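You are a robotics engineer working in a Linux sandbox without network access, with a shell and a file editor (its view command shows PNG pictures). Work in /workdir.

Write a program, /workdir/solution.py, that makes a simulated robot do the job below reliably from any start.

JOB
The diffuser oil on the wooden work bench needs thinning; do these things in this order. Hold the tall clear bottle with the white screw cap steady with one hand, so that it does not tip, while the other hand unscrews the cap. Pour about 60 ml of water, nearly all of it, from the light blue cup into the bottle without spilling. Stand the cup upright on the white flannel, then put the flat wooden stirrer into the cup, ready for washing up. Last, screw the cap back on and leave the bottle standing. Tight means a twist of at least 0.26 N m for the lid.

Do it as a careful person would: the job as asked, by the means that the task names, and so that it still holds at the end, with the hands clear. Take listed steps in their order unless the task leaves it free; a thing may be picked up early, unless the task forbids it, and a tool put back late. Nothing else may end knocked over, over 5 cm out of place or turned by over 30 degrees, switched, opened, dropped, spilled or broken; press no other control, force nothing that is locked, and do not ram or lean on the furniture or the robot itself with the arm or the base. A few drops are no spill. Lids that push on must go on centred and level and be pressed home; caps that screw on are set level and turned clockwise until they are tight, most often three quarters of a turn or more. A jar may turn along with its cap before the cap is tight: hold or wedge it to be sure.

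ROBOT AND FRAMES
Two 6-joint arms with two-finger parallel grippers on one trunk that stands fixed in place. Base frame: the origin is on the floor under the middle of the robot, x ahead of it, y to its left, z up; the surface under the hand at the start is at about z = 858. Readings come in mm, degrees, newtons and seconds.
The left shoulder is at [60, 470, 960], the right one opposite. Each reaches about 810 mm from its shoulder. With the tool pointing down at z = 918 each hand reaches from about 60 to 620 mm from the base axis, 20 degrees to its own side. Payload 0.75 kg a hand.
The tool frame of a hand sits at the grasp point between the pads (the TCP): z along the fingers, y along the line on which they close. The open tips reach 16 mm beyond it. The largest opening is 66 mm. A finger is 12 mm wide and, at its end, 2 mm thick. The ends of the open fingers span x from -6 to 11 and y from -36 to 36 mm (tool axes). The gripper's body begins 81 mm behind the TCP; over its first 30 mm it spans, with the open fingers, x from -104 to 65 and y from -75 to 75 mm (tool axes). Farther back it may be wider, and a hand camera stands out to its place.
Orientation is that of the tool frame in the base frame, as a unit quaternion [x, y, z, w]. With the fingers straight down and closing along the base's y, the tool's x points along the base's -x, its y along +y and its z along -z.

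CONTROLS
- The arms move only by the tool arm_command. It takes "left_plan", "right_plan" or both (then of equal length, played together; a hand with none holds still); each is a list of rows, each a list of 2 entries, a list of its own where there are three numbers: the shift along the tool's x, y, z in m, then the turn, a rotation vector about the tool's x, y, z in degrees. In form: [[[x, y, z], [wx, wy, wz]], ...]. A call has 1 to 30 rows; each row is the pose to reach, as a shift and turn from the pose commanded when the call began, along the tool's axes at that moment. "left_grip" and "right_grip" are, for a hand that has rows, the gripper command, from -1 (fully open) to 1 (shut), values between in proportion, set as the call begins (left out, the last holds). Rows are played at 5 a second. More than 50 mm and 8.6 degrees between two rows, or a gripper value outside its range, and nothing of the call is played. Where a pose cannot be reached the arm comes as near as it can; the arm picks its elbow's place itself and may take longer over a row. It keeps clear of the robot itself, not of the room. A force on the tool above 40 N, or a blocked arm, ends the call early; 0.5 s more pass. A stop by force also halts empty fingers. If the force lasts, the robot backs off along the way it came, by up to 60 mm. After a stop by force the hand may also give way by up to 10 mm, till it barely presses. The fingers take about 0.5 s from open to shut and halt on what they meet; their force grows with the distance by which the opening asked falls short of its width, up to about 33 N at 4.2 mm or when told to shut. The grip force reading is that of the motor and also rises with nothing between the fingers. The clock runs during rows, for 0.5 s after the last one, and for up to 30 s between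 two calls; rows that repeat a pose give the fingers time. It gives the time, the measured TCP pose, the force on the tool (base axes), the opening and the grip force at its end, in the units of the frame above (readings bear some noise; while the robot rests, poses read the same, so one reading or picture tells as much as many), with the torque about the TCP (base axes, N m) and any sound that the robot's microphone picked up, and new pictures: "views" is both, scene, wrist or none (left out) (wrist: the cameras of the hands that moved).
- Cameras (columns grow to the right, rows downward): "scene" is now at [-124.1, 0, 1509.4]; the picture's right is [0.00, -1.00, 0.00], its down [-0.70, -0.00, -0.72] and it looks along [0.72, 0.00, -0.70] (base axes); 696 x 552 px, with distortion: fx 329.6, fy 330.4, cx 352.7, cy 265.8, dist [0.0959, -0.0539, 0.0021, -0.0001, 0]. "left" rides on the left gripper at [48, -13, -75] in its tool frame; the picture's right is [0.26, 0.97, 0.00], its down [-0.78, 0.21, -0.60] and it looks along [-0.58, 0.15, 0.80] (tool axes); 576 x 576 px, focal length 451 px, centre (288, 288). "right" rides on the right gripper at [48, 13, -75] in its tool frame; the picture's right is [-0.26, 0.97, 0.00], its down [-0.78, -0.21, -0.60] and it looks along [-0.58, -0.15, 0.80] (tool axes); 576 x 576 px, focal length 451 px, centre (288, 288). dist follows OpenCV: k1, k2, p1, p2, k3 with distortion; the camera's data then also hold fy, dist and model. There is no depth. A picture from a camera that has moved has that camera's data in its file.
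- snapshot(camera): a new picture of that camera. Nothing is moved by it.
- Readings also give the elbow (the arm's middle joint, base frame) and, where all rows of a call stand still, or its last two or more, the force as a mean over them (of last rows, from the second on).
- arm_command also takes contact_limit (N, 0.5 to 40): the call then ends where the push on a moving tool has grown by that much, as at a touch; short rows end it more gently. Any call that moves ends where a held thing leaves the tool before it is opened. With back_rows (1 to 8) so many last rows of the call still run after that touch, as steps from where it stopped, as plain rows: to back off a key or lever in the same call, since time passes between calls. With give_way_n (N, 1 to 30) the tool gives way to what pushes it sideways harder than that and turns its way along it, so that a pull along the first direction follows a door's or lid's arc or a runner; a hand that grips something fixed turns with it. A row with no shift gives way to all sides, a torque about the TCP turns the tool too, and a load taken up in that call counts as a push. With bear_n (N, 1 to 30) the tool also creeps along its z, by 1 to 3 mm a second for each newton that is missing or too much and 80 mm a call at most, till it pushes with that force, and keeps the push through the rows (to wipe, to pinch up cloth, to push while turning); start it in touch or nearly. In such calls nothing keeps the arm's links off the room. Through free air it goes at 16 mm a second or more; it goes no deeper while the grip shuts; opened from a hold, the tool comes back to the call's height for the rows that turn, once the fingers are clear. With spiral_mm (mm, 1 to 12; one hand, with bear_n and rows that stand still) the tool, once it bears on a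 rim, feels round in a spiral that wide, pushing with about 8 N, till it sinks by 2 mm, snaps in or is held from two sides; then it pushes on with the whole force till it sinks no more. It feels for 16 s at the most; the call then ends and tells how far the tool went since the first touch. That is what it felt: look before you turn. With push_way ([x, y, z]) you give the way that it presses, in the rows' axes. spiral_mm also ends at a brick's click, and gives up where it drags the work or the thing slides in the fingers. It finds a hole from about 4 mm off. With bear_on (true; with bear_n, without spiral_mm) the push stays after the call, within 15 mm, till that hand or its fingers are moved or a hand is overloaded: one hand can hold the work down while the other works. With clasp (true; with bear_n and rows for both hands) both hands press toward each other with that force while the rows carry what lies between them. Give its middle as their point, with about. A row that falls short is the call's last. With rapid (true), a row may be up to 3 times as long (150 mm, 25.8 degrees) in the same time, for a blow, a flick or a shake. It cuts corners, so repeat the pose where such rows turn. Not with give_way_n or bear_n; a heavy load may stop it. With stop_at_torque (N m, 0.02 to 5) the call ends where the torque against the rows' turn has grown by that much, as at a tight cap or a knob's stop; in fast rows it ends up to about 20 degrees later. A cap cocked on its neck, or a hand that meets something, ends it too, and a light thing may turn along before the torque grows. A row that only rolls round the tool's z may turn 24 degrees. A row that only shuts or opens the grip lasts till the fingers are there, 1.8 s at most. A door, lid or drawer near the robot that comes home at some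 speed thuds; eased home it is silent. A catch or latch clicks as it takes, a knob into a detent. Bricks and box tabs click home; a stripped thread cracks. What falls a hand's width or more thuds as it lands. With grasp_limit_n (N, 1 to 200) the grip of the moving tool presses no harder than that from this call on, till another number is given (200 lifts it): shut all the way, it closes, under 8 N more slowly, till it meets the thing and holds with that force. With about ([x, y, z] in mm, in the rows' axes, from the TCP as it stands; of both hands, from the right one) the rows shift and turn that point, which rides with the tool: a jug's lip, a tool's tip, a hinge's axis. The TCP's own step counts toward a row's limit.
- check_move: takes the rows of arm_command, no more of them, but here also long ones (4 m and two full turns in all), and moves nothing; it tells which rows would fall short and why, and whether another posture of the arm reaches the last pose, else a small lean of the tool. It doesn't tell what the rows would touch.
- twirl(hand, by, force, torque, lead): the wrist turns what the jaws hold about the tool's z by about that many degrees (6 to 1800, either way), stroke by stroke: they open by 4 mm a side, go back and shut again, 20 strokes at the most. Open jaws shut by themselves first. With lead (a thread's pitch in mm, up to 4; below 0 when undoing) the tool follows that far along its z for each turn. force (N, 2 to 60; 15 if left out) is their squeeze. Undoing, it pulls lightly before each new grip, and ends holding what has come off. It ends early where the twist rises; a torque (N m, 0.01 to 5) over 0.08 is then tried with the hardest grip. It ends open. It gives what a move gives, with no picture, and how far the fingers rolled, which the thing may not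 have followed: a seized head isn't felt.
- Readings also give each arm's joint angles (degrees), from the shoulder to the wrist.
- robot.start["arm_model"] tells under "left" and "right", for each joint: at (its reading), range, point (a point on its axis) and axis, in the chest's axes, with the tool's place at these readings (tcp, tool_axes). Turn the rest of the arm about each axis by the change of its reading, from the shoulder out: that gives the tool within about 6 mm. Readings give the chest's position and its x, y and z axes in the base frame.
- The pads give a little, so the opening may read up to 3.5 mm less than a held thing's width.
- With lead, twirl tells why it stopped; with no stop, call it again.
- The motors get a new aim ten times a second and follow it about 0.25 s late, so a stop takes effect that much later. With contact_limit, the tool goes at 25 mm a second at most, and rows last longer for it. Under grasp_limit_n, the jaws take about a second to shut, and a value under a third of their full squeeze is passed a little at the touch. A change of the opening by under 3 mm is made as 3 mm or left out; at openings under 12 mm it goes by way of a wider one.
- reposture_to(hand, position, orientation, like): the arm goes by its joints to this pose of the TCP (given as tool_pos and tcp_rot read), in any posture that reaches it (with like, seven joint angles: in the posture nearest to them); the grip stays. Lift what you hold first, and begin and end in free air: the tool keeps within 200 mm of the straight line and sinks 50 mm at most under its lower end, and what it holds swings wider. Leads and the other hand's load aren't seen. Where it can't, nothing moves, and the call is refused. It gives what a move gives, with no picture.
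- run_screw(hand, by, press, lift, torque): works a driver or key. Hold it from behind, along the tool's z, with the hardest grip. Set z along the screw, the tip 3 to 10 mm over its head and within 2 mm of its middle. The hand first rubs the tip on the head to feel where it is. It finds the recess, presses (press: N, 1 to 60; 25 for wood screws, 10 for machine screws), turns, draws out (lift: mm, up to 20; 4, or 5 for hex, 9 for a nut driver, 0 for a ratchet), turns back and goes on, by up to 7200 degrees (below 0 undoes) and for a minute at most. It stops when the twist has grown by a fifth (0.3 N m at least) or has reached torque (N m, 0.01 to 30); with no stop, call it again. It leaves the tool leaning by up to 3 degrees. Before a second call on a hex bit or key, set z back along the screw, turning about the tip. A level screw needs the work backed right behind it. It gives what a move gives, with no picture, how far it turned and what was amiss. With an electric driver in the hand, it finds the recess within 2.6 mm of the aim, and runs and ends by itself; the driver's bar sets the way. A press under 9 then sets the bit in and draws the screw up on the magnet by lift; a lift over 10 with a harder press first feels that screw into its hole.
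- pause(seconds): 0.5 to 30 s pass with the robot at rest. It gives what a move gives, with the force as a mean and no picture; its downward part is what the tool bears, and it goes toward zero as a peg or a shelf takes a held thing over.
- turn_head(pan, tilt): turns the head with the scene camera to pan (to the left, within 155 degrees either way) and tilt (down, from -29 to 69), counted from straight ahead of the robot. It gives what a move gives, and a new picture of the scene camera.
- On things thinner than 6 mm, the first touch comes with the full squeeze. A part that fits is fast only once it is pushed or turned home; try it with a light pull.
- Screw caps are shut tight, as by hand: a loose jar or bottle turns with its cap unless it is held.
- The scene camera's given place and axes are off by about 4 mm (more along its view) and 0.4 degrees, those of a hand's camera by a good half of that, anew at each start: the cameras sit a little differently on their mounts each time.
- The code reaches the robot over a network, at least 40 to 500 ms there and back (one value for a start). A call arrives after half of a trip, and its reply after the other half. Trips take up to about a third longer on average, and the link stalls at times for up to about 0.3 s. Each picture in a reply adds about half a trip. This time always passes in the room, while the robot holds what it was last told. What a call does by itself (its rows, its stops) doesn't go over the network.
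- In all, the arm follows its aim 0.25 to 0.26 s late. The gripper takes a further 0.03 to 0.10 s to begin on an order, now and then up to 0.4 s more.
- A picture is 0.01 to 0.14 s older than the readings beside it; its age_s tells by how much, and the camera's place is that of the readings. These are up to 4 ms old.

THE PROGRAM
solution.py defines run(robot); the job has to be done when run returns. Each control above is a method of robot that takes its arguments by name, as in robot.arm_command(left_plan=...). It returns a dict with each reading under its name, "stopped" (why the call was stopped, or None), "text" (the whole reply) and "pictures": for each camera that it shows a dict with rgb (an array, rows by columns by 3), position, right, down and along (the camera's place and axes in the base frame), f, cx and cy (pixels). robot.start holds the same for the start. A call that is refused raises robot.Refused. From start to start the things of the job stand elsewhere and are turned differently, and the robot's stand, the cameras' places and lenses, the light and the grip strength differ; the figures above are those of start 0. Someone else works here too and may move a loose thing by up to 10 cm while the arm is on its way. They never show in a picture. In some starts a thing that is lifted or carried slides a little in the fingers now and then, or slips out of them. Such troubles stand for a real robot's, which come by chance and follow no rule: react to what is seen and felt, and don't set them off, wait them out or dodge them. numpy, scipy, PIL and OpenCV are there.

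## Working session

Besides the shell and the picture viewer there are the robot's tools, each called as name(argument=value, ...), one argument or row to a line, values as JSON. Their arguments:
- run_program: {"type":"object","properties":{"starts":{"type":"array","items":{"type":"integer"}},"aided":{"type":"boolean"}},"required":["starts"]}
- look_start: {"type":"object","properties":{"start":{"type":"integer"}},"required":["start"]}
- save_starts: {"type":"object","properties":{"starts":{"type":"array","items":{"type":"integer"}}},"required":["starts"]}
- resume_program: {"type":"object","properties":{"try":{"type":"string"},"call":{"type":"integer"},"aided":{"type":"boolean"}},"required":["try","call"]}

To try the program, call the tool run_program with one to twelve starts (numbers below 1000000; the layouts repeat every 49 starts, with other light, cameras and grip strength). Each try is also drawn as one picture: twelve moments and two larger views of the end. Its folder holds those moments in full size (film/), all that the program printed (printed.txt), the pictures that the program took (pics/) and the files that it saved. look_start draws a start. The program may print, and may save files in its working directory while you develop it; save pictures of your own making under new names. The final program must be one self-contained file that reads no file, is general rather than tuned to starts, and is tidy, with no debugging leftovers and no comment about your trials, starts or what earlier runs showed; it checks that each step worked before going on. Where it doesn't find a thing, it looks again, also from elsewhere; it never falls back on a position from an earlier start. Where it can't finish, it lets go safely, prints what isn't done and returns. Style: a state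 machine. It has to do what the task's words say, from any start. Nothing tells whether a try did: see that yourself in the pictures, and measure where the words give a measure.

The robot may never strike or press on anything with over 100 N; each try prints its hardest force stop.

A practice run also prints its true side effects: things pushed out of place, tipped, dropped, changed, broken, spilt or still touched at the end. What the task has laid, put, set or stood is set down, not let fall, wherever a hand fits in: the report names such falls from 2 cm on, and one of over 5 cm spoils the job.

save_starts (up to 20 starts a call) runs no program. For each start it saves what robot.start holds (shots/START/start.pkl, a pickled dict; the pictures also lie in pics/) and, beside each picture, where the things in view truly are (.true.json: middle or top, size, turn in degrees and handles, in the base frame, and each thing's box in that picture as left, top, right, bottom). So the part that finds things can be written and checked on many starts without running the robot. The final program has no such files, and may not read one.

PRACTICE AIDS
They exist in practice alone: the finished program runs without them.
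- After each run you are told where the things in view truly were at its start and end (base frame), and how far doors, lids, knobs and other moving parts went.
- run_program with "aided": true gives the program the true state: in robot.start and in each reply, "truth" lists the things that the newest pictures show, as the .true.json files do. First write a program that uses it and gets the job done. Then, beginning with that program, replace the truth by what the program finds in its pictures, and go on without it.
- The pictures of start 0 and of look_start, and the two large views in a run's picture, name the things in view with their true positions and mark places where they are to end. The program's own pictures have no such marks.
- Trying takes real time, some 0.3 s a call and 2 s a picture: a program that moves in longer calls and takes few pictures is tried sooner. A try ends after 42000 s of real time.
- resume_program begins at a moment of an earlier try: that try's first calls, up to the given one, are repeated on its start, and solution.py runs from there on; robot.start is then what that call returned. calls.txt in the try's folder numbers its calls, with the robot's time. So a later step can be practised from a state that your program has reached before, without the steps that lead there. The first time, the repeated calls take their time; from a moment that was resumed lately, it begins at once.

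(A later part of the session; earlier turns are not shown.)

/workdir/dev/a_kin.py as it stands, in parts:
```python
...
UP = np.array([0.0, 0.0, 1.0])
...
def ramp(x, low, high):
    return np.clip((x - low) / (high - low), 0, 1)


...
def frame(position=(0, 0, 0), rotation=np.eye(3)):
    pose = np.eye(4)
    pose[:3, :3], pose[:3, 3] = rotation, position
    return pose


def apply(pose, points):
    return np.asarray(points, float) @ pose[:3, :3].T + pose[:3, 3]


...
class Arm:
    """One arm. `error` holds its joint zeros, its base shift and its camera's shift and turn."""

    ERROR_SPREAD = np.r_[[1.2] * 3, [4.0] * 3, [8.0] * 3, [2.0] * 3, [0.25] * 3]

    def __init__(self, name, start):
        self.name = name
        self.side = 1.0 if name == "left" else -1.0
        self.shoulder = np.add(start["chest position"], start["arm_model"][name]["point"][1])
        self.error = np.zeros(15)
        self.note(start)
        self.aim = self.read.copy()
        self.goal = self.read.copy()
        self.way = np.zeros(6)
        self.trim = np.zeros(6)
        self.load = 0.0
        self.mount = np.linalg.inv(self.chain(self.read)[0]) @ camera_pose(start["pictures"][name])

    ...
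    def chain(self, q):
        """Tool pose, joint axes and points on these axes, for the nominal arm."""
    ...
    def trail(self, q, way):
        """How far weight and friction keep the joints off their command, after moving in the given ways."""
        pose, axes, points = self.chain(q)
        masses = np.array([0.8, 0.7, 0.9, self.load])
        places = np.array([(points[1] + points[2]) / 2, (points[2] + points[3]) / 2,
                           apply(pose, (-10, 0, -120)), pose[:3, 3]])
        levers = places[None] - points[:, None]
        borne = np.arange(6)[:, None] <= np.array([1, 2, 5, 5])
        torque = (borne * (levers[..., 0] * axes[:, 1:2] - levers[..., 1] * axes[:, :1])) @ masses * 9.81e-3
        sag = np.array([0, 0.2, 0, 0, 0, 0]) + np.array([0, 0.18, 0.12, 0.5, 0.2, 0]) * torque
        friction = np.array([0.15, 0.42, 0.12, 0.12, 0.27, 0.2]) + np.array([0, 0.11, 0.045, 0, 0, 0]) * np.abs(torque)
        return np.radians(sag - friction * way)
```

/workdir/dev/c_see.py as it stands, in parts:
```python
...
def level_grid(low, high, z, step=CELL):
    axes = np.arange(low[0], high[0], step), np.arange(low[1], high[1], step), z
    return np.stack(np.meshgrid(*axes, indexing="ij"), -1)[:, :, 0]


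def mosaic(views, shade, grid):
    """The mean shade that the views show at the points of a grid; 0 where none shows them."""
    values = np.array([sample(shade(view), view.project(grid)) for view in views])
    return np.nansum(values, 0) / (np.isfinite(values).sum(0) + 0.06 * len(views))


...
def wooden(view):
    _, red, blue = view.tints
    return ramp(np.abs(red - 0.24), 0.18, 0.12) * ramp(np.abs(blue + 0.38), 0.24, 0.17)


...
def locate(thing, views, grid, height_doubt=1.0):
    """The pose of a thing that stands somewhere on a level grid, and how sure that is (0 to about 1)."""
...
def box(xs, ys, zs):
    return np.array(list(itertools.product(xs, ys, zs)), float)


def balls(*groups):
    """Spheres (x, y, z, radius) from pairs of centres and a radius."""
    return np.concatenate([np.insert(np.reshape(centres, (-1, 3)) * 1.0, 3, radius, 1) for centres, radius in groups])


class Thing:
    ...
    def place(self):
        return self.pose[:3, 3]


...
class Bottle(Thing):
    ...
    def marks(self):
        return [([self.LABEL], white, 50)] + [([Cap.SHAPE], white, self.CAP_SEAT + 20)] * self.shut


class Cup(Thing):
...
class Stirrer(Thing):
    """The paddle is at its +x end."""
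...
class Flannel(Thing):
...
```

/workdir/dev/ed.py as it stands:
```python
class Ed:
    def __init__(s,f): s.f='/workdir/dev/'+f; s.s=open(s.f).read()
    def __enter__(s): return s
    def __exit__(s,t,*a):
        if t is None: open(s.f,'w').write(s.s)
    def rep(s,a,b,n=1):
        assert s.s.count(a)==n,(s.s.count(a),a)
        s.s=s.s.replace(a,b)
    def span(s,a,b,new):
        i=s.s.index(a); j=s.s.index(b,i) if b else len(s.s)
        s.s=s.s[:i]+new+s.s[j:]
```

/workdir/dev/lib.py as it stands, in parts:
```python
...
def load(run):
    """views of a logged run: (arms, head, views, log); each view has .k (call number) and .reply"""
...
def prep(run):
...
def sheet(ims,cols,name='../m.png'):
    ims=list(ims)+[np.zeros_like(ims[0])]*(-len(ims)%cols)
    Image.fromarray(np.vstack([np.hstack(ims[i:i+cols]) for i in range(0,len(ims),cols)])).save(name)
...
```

View /workdir/m.png

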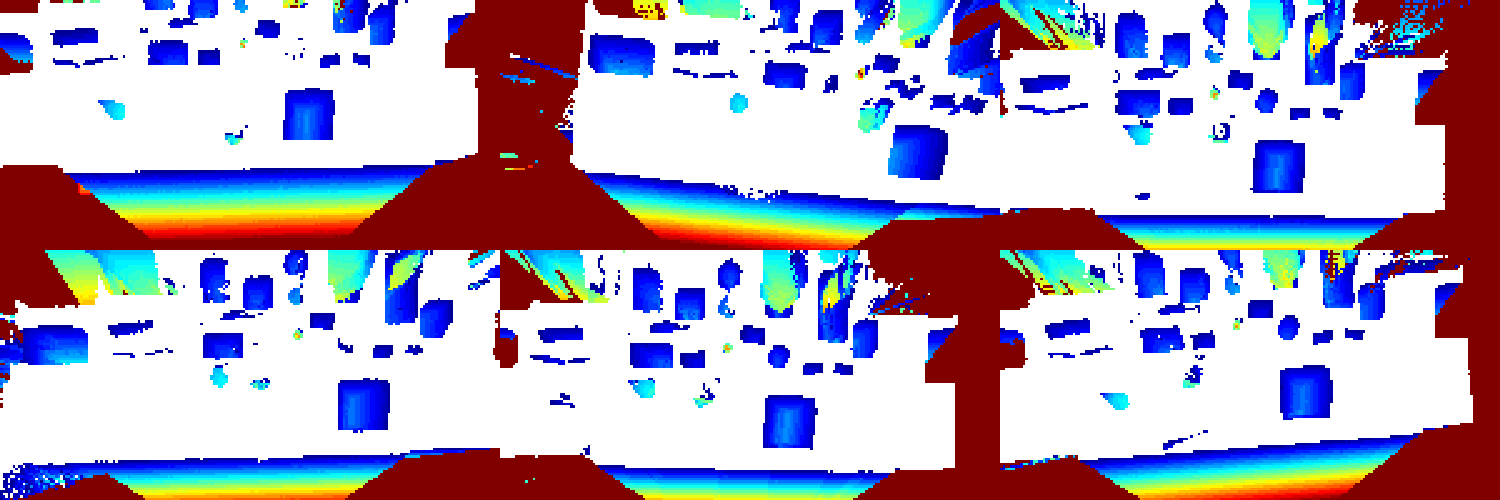

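```bash
cd /workdir/dev; python3 - <<'EOF'
from ed import Ed
with Ed('c_see.py') as e:
    e.rep("ramp(np.abs(red - 0.24), 0.18, 0.12) * ramp(np.abs(blue + 0.38), 0.24, 0.17)","ramp(np.abs(red - 0.26), 0.16, 0.11) * ramp(np.abs(blue + 0.41), 0.22, 0.16)")
with Ed('a_kin.py') as e:
    e.rep("        self.load = 0.0\n","        self.thing, self.hold = None, None\n")
    e.rep("masses = np.array([0.8, 0.7, 0.9, self.load])","masses = np.array([0.8, 0.7, 0.9, self.thing.mass if self.thing else 0.0])")
    e.rep('''"""One arm. `error` holds its joint zeros, its base shift and its camera's shift and turn."""''','''"""One arm. `error` holds its joint zeros, its base shift and its camera's shift and turn.

    `thing` is what it carries, and `hold` the tool's pose in that thing's frame.
    """''')
EOF
cat > e_plan.py <<'EOF'
# ---------------------------------------------------------------- keeping clear

FINGER_BALLS = balls((box([-3, 3], [2.5], [12.5]), 3.5), (box([-4.5, 4.5], [5], [0]), 6), (box([-7, 9], [9], [-16]), 9),
                     (box([-11, 14], [13], [-33]), 13), (box([-11, 14], [16], [-52]), 16), ([0, 16, -76], 24))
HAND_BALLS = balls((box([-14, 8], [-58, -29, 0, 29, 58], [-102]), 24), ([44, 0, -92], 21), ([-50, 0, -115], 30),
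                   ([-80, 0, -107], 32), ([0, 0, -135], 40), ([15, 0, -170], 45))
HALF_WIDTH, ELBOW_WIDTH = 600.0, 500.0


def moved(pose, spheres):
    return np.c_[apply(pose, spheres[:, :3]), spheres[:, 3]]


def spacing(a, b):
    """The least gap between two sets of spheres."""
    return (cdist(a[:, :3], b[:, :3]) - a[:, 3:] - b[:, 3]).min(initial=np.inf)


def arm_balls(arm, q, opening):
    """The tool's pose, and the spheres that the hand and the links from shoulder to wrist fill."""
    pose, _, points = arm.chain(q)
    pose, points = frame(arm.error[6:9]) @ pose, points + arm.error[6:9]
    finger = FINGER_BALLS + [0, opening / 2, 0, 0]
    links = balls((points[1] - UP * 50, 95), (np.linspace(points[1], points[2], 6), 42),
                  (np.linspace(points[2], points[3], 8)[1:], 40))
    return pose, moved(pose, np.r_[finger, finger * [1, -1, 1, 1], HAND_BALLS]), links


class Bench:
    """The bench top: where it is bare, and how far any point is from the clutter on it."""

    STEP, TALL = 8.0, 280.0

    def __init__(self, views, z, things):
        self.z = z
        self.grid = level_grid((100, -800), (900, 800), z, self.STEP)
        woods = {view: wooden(view) for view in views}
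        levels = np.arange(0, self.TALL + 160, self.STEP)
        air = np.array([mosaic(views, woods.get, self.grid + UP * level) for level in levels[:13]]) > 0.35
        for thing in things:
            for shape in thing.marks[0][0]:
                cells = (apply(thing.pose, shape) - self.grid[0, 0])[:, 1::-1] / self.STEP
                foot = cv2.fillConvexPoly(np.zeros(air.shape[1:], np.uint8), cv2.convexHull(np.int32(cells + 0.5)), 1)
                air[0] |= ndimage.distance_transform_edt(1 - foot) < 3.5
        labels, _ = ndimage.label(ndimage.binary_opening(air[0], iterations=3))
        top = labels == 1 + np.bincount(labels.ravel())[1:].argmax()
        columns = np.flatnonzero(top.any(0) & (np.abs(self.grid[0, :, 1]) < 450))
        edge = np.polyval(np.polyfit(columns, top.argmax(0)[columns], 1), np.arange(top.shape[1]))
        self.depth = (np.arange(len(top))[:, None] - edge) * self.STEP
        self.heights = np.where(air.any(0), air.argmax(0) * self.STEP, self.TALL) * (self.depth > 150)
        self.bare = (ndimage.distance_transform_edt(air[0] & (self.depth > 0)) - 1) * self.STEP
        filled = ndimage.grey_dilation(self.heights, 3)[..., None] > levels
        filled |= np.maximum.accumulate(self.heights == self.TALL)[..., None] & (levels < self.TALL)
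        self.distances = ndimage.distance_transform_edt(~filled) * self.STEP

    def look_up(self, table, points):
        cells = (points - self.grid[0, 0]) / self.STEP
        return ndimage.map_coordinates(table, cells.T[:table.ndim], order=1, mode="nearest")

    def clearance(self, spheres):
        """The least gap between spheres and the clutter, or the sides of the robot's own space."""
        gaps = np.minimum(self.look_up(self.distances, spheres[:, :3]), HALF_WIDTH - np.abs(spheres[:, 1]))
        return (gaps - spheres[:, 3]).min()


EOF
cat >> lib.py <<'EOF'
def world(run):
    f='/workdir/runs/'+run+'/things.pkl'
    arms,head,views,log,X=prep('/workdir/runs/'+run); views=views[3:23]
    T=[Cup(),Bottle(),Stirrer(),Flannel()]
    if not os.path.exists(f):
        z=np.percentile(X[(X[:,0]>200)&(X[:,0]<800)&(abs(X[:,2]-860)<30),2],20)
        pickle.dump([locate(t,views,level_grid((170,-700),(730,700),z),4)[0] for t in T],open(f,'wb'))
    for t,p in zip(T,pickle.load(open(f,'rb'))): t.pose=p
    return arms,head,views,log,T
EOF
cat > t2.py <<'EOF'
from lib import *
ims=[]
for run in ('022_start7','022_start19','022_start12','022_start37','022_start29','005_start0'):
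    arms,head,views,log,T=world(run); t0=time.time()
    B=Bench(views,T[0].place[2],T); H=(B.distances==0).sum(2)*8
    print(time.time()-t0)
    im=cv2.applyColorMap((H*255/304).astype(np.uint8),cv2.COLORMAP_JET)[...,::-1].copy(); im[H==0]=255; im[B.bare>35]=200
    for t in T:
        c=((t.place-B.grid[0,0])/8).astype(int); im[c[0]-1:c[0]+2,c[1]-1:c[1]+2]=(255,0,255)
    ims.append(cv2.resize(im[::-1,::-1],None,fx=2.5,fy=2.5,interpolation=cv2.INTER_NEAREST))
sheet(ims,3)
EOF
python3 -W ignore t2.py | tail -1
```

```text
0.20561790466308594
```

View /workdir/m.png

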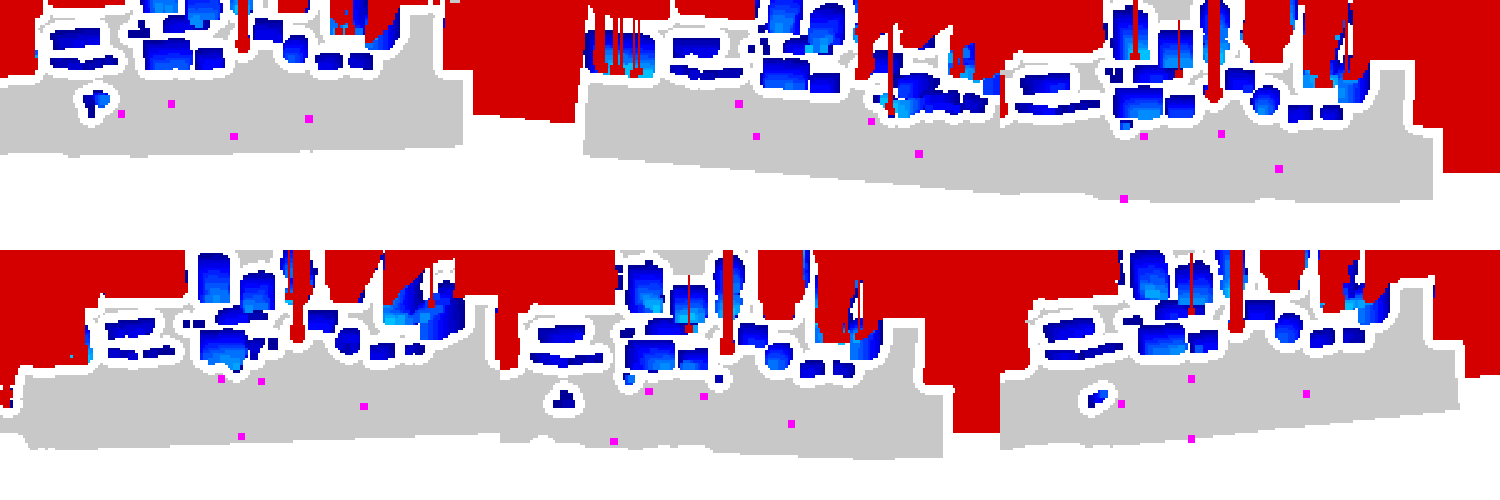

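```bash
cd /workdir/dev && ls -la && cat mk.sh && cat a_kin.py b_cam.py
```

```text
total 168
drwxr-xr-x 2 agent agent  4096 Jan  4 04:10 .
drwxr-xr-x 7 agent agent  4096 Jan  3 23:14 ..
-rw-r--r-- 1 agent agent  7239 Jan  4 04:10 a_kin.py
-rw-r--r-- 1 agent agent  8690 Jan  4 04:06 b_cam.py
-rw-r--r-- 1 agent agent 10377 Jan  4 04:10 c_see.py
-rw-r--r-- 1 agent agent  7350 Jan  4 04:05 d_move.py
-rw-r--r-- 1 agent agent  4359 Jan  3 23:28 design.py
-rw-r--r-- 1 agent agent  1837 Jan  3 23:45 devlog.py
-rw-r--r-- 1 agent agent  3500 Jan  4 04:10 e_plan.py
-rw-r--r-- 1 agent agent   399 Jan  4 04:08 ed.py
-rw-r--r-- 1 agent agent  2459 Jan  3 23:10 exp1.py
-rw-r--r-- 1 agent agent  1695 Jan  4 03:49 exp10.py
-rw-r--r-- 1 agent agent   123 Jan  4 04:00 exp11.py
-rw-r--r-- 1 agent agent   102 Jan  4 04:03 exp12.py
-rw-r--r-- 1 agent agent  2760 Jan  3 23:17 exp2.py
-rw-r--r-- 1 agent agent   334 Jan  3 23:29 exp3.py
-rw-r--r-- 1 agent agent  1438 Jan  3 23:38 exp4.py
-rw-r--r-- 1 agent agent  1136 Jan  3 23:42 exp5.py
-rw-r--r-- 1 agent agent  1420 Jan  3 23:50 exp6.py
-rw-r--r-- 1 agent agent   986 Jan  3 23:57 exp7.py
-rw-r--r-- 1 agent agent  1586 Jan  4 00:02 exp8.py
-rw-r--r-- 1 agent agent  1255 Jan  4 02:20 exp9.py
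-rw-r--r-- 1 agent agent  1683 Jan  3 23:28 fit1.py
-rw-r--r-- 1 agent agent  1070 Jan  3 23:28 fit2.py
-rw-r--r-- 1 agent agent  2394 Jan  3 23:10 kin.py
-rw-r--r-- 1 agent agent  3307 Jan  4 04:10 lib.py
-rwxr-xr-x 1 agent agent    74 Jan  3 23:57 mk.sh
-rw-r--r-- 1 agent agent   651 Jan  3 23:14 mont.py
-rw-r--r-- 1 agent agent    16 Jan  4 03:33 par.txt
-rw-r--r-- 1 agent agent  5280 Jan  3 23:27 sfm.py
-rw-r--r-- 1 agent agent  1052 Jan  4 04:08 t.py
-rw-r--r-- 1 agent agent   601 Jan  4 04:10 t2.py
-rw-r--r-- 1 agent agent  1356 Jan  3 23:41 test1.py
-rw-r--r-- 1 agent agent  1300 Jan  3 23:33 test_cal.py
#!/bin/bash
cd /workdir/dev; cat [a-z]_*.py devlog.py $1 > ../solution.py
import functools
import itertools

import cv2
import numpy as np
from scipy import ndimage
from scipy.spatial.distance import cdist
from scipy.spatial.transform import Rotation as Rot

# ---------------------------------------------------------------- kinematics

HANDS = ("left", "right")
OTHER = {"left": "right", "right": "left"}
UP = np.array([0.0, 0.0, 1.0])
UPPER_ARM, FOREARM, HAND_LENGTH = 305.9, 300.0, 199.7
ELBOW_SET = np.radians(11.25)
JOINT_LOW = np.radians([-120, -98, 27, -168, -100, -170])
JOINT_HIGH = np.radians([120, 66, 160, 168, 122, 170])
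READY = np.radians([0, -22, 82, 0, 112, 0])


class Trouble(Exception):
    """A step has not worked."""


def unit(v):
    return v / np.linalg.norm(v, axis=-1, keepdims=True)


def ramp(x, low, high):
    return np.clip((x - low) / (high - low), 0, 1)


def rot_x(a):
    c, s = np.cos(a), np.sin(a)
    return np.array([[1, 0, 0], [0, c, -s], [0, s, c]])


def rot_y(a):
    c, s = np.cos(a), np.sin(a)
    return np.array([[c, 0, s], [0, 1, 0], [-s, 0, c]])


def rot_z(a):
    c, s = np.cos(a), np.sin(a)
    return np.array([[c, -s, 0], [s, c, 0], [0, 0, 1]])


def frame(position=(0, 0, 0), rotation=np.eye(3)):
    pose = np.eye(4)
    pose[:3, :3], pose[:3, 3] = rotation, position
    return pose


def apply(pose, points):
    return np.asarray(points, float) @ pose[:3, :3].T + pose[:3, 3]


def nudged(pose, values):
    """A pose shifted (mm) and turned (degrees) in its own axes."""
    return pose @ frame(values[:3], cv2.Rodrigues(np.radians(values[3:]))[0])


def turned(pose, degrees):
    return pose @ frame(rotation=rot_z(np.radians(degrees)))


def raised(pose, height):
    return frame(UP * height) @ pose


def backed(pose, distance):
    return pose @ frame((0, 0, -distance))


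def tool_axes(heading, pitch, roll=0.0):
    """Fingers along a heading, pitched below the level and rolled (all in degrees)."""
    return rot_z(np.radians(heading)) @ rot_y(np.radians(90 + pitch)) @ rot_z(np.radians(roll))


def gap_between(a, b):
    """Distance (mm) and angle (degrees) between two poses."""
    cosine = (np.trace(a[:3, :3].T @ b[:3, :3]) - 1) / 2
    return np.linalg.norm(a[:3, 3] - b[:3, 3]), np.degrees(np.arccos(np.clip(cosine, -1, 1)))


class Arm:
    """One arm. `error` holds its joint zeros, its base shift and its camera's shift and turn.

    `thing` is what it carries, and `hold` the tool's pose in that thing's frame.
    """

    ERROR_SPREAD = np.r_[[1.2] * 3, [4.0] * 3, [8.0] * 3, [2.0] * 3, [0.25] * 3]

    def __init__(self, name, start):
        self.name = name
        self.side = 1.0 if name == "left" else -1.0
        self.shoulder = np.add(start["chest position"], start["arm_model"][name]["point"][1])
        self.error = np.zeros(15)
        self.note(start)
        self.aim = self.read.copy()
        self.goal = self.read.copy()
        self.way = np.zeros(6)
        self.trim = np.zeros(6)
        self.thing, self.hold = None, None
        self.mount = np.linalg.inv(self.chain(self.read)[0]) @ camera_pose(start["pictures"][name])

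    def note(self, reply):
        self.read = np.radians(np.delete(reply[self.name + "_joint angles"], 2))
        self.opening = reply[self.name + "_grip_width"]

    @property
    def zero(self):
        return np.radians(self.error[:6])

    @property
    def joints(self):
        return self.read + self.zero

    @property
    def pose(self):
        return self.forward(self.joints)

    def chain(self, q):
        """Tool pose, joint axes and points on these axes, for the nominal arm."""
        turn = -self.side
        waist = rot_z(turn * q[0])
        elbow = self.shoulder + (waist @ rot_y(q[1] + ELBOW_SET))[:, 2] * UPPER_ARM
        forearm = waist @ rot_y(q[1] + q[2]) @ rot_z(turn * q[3])
        wrist = elbow + forearm[:, 2] * FOREARM
        tool = forearm @ rot_y(q[4]) @ rot_z(turn * q[5])
        axes = [turn * UP, waist[:, 1], waist[:, 1], turn * forearm[:, 2], forearm[:, 1], turn * tool[:, 2]]
        points = [self.shoulder, self.shoulder, elbow, wrist, wrist, wrist]
        return frame(wrist + tool[:, 2] * HAND_LENGTH, tool), np.array(axes), np.array(points)

    def forward(self, q):
        return frame(self.error[6:9]) @ self.chain(q)[0]

    def eye(self):
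        """The camera's pose in the tool frame."""
        turn = Rot.from_rotvec(self.error[12:], degrees=True).as_matrix()
        return frame(self.mount[:3, 3] + self.error[9:12], turn @ self.mount[:3, :3])

    def postures(self, pose):
        """All joint vectors within the limits that reach a pose."""
        turn = -self.side
        wrist = pose[:3, 3] - pose[:3, 2] * HAND_LENGTH - self.shoulder - self.error[6:9]
        cosine = (wrist @ wrist - UPPER_ARM ** 2 - FOREARM ** 2) / (2 * UPPER_ARM * FOREARM)
        if abs(cosine) >= 1:
            return []
        bend = np.arccos(cosine)
        heading = np.arctan2(wrist[1], wrist[0])
        lean = (np.arctan2(np.hypot(wrist[0], wrist[1]), wrist[2])
                - np.arctan2(FOREARM * np.sin(bend), UPPER_ARM + FOREARM * cosine))
        m = (rot_z(heading) @ rot_y(lean + bend)).T @ pose[:3, :3]
        found = [np.array([turn * heading, lean - ELBOW_SET, bend + ELBOW_SET,
                           turn * np.arctan2(f * m[1, 2], f * m[0, 2]),
                           f * np.arccos(min(1.0, max(-1.0, m[2, 2]))),
                           turn * np.arctan2(f * m[2, 1], -f * m[2, 0])]) for f in (1, -1)]
        return [q for q in found if (q > JOINT_LOW).all() and (q < JOINT_HIGH).all()]

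    def follow(self, poses, q):
        """The joint path from q through the poses along straight lines, or None."""
        path, here = [q], self.forward(q)
        for pose in poses:
            distance, angle = gap_between(here, pose)
            steps = int(max(distance / 15, angle / 6)) + 1
            spin = cv2.Rodrigues(here[:3, :3].T @ pose[:3, :3])[0]
            for u in np.arange(1, steps + 1) / steps:
                between = frame(here[:3, 3] * (1 - u) + pose[:3, 3] * u, here[:3, :3] @ cv2.Rodrigues(spin * u)[0])
                near = [s for s in self.postures(between) if np.abs(s - path[-1]).max() < 0.45]
                if not near or abs(near[0][4]) < 0.14:
                    return None
                path.append(near[0])
            here = pose
        return path

    def trail(self, q, way):
        """How far weight and friction keep the joints off their command, after moving in the given ways."""
        pose, axes, points = self.chain(q)
        masses = np.array([0.8, 0.7, 0.9, self.thing.mass if self.thing else 0.0])
        places = np.array([(points[1] + points[2]) / 2, (points[2] + points[3]) / 2,
                           apply(pose, (-10, 0, -120)), pose[:3, 3]])
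        levers = places[None] - points[:, None]
        borne = np.arange(6)[:, None] <= np.array([1, 2, 5, 5])
        torque = (borne * (levers[..., 0] * axes[:, 1:2] - levers[..., 1] * axes[:, :1])) @ masses * 9.81e-3
        sag = np.array([0, 0.2, 0, 0, 0, 0]) + np.array([0, 0.18, 0.12, 0.5, 0.2, 0]) * torque
        friction = np.array([0.15, 0.42, 0.12, 0.12, 0.27, 0.2]) + np.array([0, 0.11, 0.045, 0, 0, 0]) * np.abs(torque)
        return np.radians(sag - friction * way)


# ---------------------------------------------------------------- cameras and their calibration

def camera_pose(picture):
    u, _, vt = np.linalg.svd(np.column_stack([picture["right"], picture["down"], picture["along"]]))
    return frame(picture["position"], u @ vt)


FINGER = np.array([[-6.5, 0, 16.5], [6.5, 0, 16.5], [-6.5, 3, 16.5], [6.5, 3, 16.5], [-14, 19, -20], [18, 19, -20],
                   [-24, 0, -50], [26, 0, -48], [-24, 30, -50], [28, 30, -48]])


class Head:
    """The scene camera. `error` holds its shift and turn on the mount."""

    ERROR_SPREAD = np.r_[3.0, 3.0, 5.0, [0.3] * 3]

    def __init__(self):
        self.error = np.zeros(6)


class View:
    """A picture together with the place of its camera."""

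    def __init__(self, picture, carrier):
        self.rgb = np.ascontiguousarray(picture["rgb"], np.uint8)
        self.focal = np.array([picture["f"], picture.get("fy", picture["f"])], float)
        self.centre = np.array([picture["cx"], picture["cy"]], float) - 0.5
        self.dist = np.array(picture.get("dist", np.zeros(5)), float)
        self.carrier = carrier
        self.on_hand = isinstance(carrier, Arm)
        self.read = carrier.read.copy() if self.on_hand else camera_pose(picture)
        self.opening = carrier.opening if self.on_hand else None
        self.place()

    def place(self):
        error = self.carrier.error
        if self.on_hand:
            self.tool = self.carrier.forward(self.read + self.carrier.zero)
            self.pose = self.tool @ self.carrier.eye()
        else:
            self.pose = nudged(self.read, error)
        self.origin = self.pose[:3, 3]

    def project(self, points):
        """Pixels of points; those outside the lens's field land far off the picture."""
        local = (points - self.origin) @ self.pose[:3, :3]
        depth = np.maximum(local[..., 2], 1e-3)
        x, y = np.clip(local[..., 0] / depth, -9, 9), np.clip(local[..., 1] / depth, -9, 9)
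        k1, k2, p1, p2, k3 = self.dist
        r2 = np.minimum(x * x + y * y, 2.0)
        radial = 1 + r2 * (k1 + r2 * (k2 + r2 * k3))
        bent = np.stack([x * radial + 2 * p1 * x * y + p2 * (r2 + 2 * x * x),
                         y * radial + 2 * p2 * x * y + p1 * (r2 + 2 * y * y)], -1)
        return bent * self.focal + self.centre

    def local_rays(self, pixels):
        scaled = ((np.asarray(pixels, float) - self.centre) / self.focal).reshape(-1, 1, 2)
        flat = cv2.undistortPoints(scaled, np.eye(3), self.dist).reshape(-1, 2)
        return unit(np.c_[flat, np.ones(len(flat))])

    def sees(self, points):
        pixels = self.project(points)
        return ((pixels > 0) & (pixels < self.rgb.shape[1::-1])).all(-1)

    def black(self):
        """The large black areas, which are the robot."""
        dark = (cv2.GaussianBlur(self.rgb.max(2), (0, 0), 1.5) < 42).astype(np.uint8)
        return cv2.morphologyEx(dark, cv2.MORPH_OPEN, np.ones((15, 15)))

    def tints(self):
        """Balanced brightness, and the logarithms of red and of blue over green; NaN on the robot."""
        hidden = self.black.copy()
        for side in (1, -1) if self.on_hand else ():
            corners = self.project(apply(self.tool, (FINGER + [0, self.opening / 2, 0]) * [1, side, 1]))
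            cv2.fillConvexPoly(hidden, cv2.convexHull(corners.astype(np.int32)), 1)
        rgb = cv2.GaussianBlur(self.rgb.astype(np.float32), (0, 0), 0.6) * self.carrier.gains + 6
        rgb[cv2.dilate(hidden, np.ones((5, 5))) > 0] = np.nan
        return rgb[..., 1], np.log(rgb[..., 0] / rgb[..., 1]), np.log(rgb[..., 2] / rgb[..., 1])


def find_features(view):
    """Rays (camera axes) and descriptors of a picture's SIFT points, leaving out the black robot."""
    robot = cv2.dilate(view.black, np.ones((15, 15)))
    sift = cv2.SIFT_create(nfeatures=2500, contrastThreshold=0.012, enable_precise_upscale=True)
    points, marks = sift.detectAndCompute(cv2.cvtColor(view.rgb, cv2.COLOR_RGB2GRAY), 1 - robot)
    if len(points) < 10:
        return None
    return view.local_rays([p.pt for p in points]), np.sqrt(marks / marks.sum(1, keepdims=True))


def match_views(views):
    """Matched features of all pairs of views: the two views' numbers and the two rays."""
    features = [find_features(view) for view in views]
    numbers, rays = [np.zeros((0, 2), int)], [np.zeros((0, 2, 3))]
    for i, j in itertools.combinations([k for k, f in enumerate(features) if f], 2):
        if np.linalg.norm(views[i].origin - views[j].origin) < 30:
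            continue
        likeness = features[i][1] @ features[j][1].T
        own, mate = np.arange(len(likeness)), likeness.argmax(1)
        best, mutual = likeness[own, mate], likeness.argmax(0)[mate] == own
        likeness[own, mate] = 0
        clear = mutual & (1 - best < 0.66 * (1 - likeness.max(1)))
        if clear.sum() < 14:
            continue
        a, b = features[i][0][own[clear]], features[j][0][mate[clear]]
        _, agree = cv2.findEssentialMat(a[:, :2] / a[:, 2:], b[:, :2] / b[:, 2:], np.eye(3),
                                        cv2.USAC_FAST, 0.995, 0.005, 400)
        if agree is not None and agree.sum() >= 13:
            agree = agree.ravel() > 0
            numbers.append(np.tile([i, j], (agree.sum(), 1)))
            rays.append(np.stack([a[agree], b[agree]], 1))
    return np.concatenate(numbers), np.concatenate(rays)


def calibrate(views, carriers):
    """Fits the errors of arms and head so that matched rays meet. Returns the points where they do."""
    numbers, rays = match_views(views)
    if len(numbers) < 600:
        raise Trouble("too few features to calibrate the arms")
    spread = np.concatenate([c.ERROR_SPREAD for c in carriers])
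    firsts = np.cumsum([0] + [len(c.error) for c in carriers])
    shared, count = len(spread), len(views)
    jitter = np.concatenate([[0.4] * 3 + [0.06] * 3] * count)
    prior = 1 / np.r_[spread, jitter] ** 2
    state = np.zeros(len(prior))

    def place_all(values):
        for carrier, first in zip(carriers, firsts):
            carrier.error = values[first:first + len(carrier.error)].copy()
        for view in views:
            view.place()
        return np.array([v.origin for v in views]), np.array([v.pose[:3, :3] for v in views])

    for scale in np.repeat([60, 20, 8, 3, 1.2, 0.7], 2) / 450:
        origins, axes = place_all(state)
        gain = np.zeros((count, 6, shared))
        for k in range(shared):
            moved, swung = place_all(state + 0.01 * (np.arange(len(state)) == k))
            spin = Rot.from_matrix(swung @ axes.transpose(0, 2, 1)).as_rotvec(degrees=True)
            gain[:, :, k] = np.c_[moved - origins, spin] / 0.01
        gain = np.c_[gain.reshape(-1, shared), np.eye(6 * count)]
        own = state[shared:].reshape(-1, 6)
        origins, axes = origins + own[:, :3], Rot.from_rotvec(own[:, 3:], degrees=True).as_matrix() @ axes

        ends, ways = origins[numbers], np.einsum("nkij,nkj->nki", axes[numbers], rays)
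        miss = ray_miss(ends, ways)
        slope = np.zeros((len(miss), 2, 6))
        for end, k in itertools.product(range(2), range(3)):
            nudge = np.zeros((2, 3))
            nudge[end, k] = 1e-3
            slope[:, end, k] = (ray_miss(ends + nudge, ways) - miss) / 1e-3
            slope[:, end, k + 3] = (ray_miss(ends, ways + np.cross(np.radians(nudge), ways)) - miss) / 1e-3
        slope[:, 1, :3] = -slope[:, 0, :3]
        weight = 1 / (1 + (miss / scale) ** 2) * (450 / 1.0) ** 2
        columns, slope = (numbers[:, :, None] * 6 + np.arange(6)).reshape(-1, 12), slope.reshape(-1, 12)
        normal, pull = np.zeros((6 * count, 6 * count)), np.zeros(6 * count)
        np.add.at(normal, (columns[:, :, None], columns[:, None]), np.einsum("n,ni,nj->nij", weight, slope, slope))
        np.add.at(pull, columns, (weight * miss)[:, None] * slope)
        state -= np.linalg.solve(gain.T @ normal @ gain + np.diag(prior), gain.T @ pull + prior * state)
    place_all(state)
    good = np.abs(miss) < 1 / 450
    if good.mean() < 0.5:
        raise Trouble("the arms' calibration does not fit the pictures")
    good &= np.sum(ways[:, 0] * ways[:, 1], 1) < np.cos(np.radians(12))
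    across = np.eye(3) - ways[good, :, :, None] * ways[good, :, None, :]
    return np.linalg.solve(across.sum(1), (across @ ends[good, :, :, None]).sum(1))[..., 0]


def ray_miss(ends, ways):
    """The angle by which each pair of rays fails to meet."""
    base = ends[:, 1] - ends[:, 0] + 1e-6
    a, b = np.cross(base, ways[:, 0]), np.cross(base, ways[:, 1])
    return np.sum(a * ways[:, 1], 1) / np.sqrt(np.sum(a * a + b * b, 1))
```

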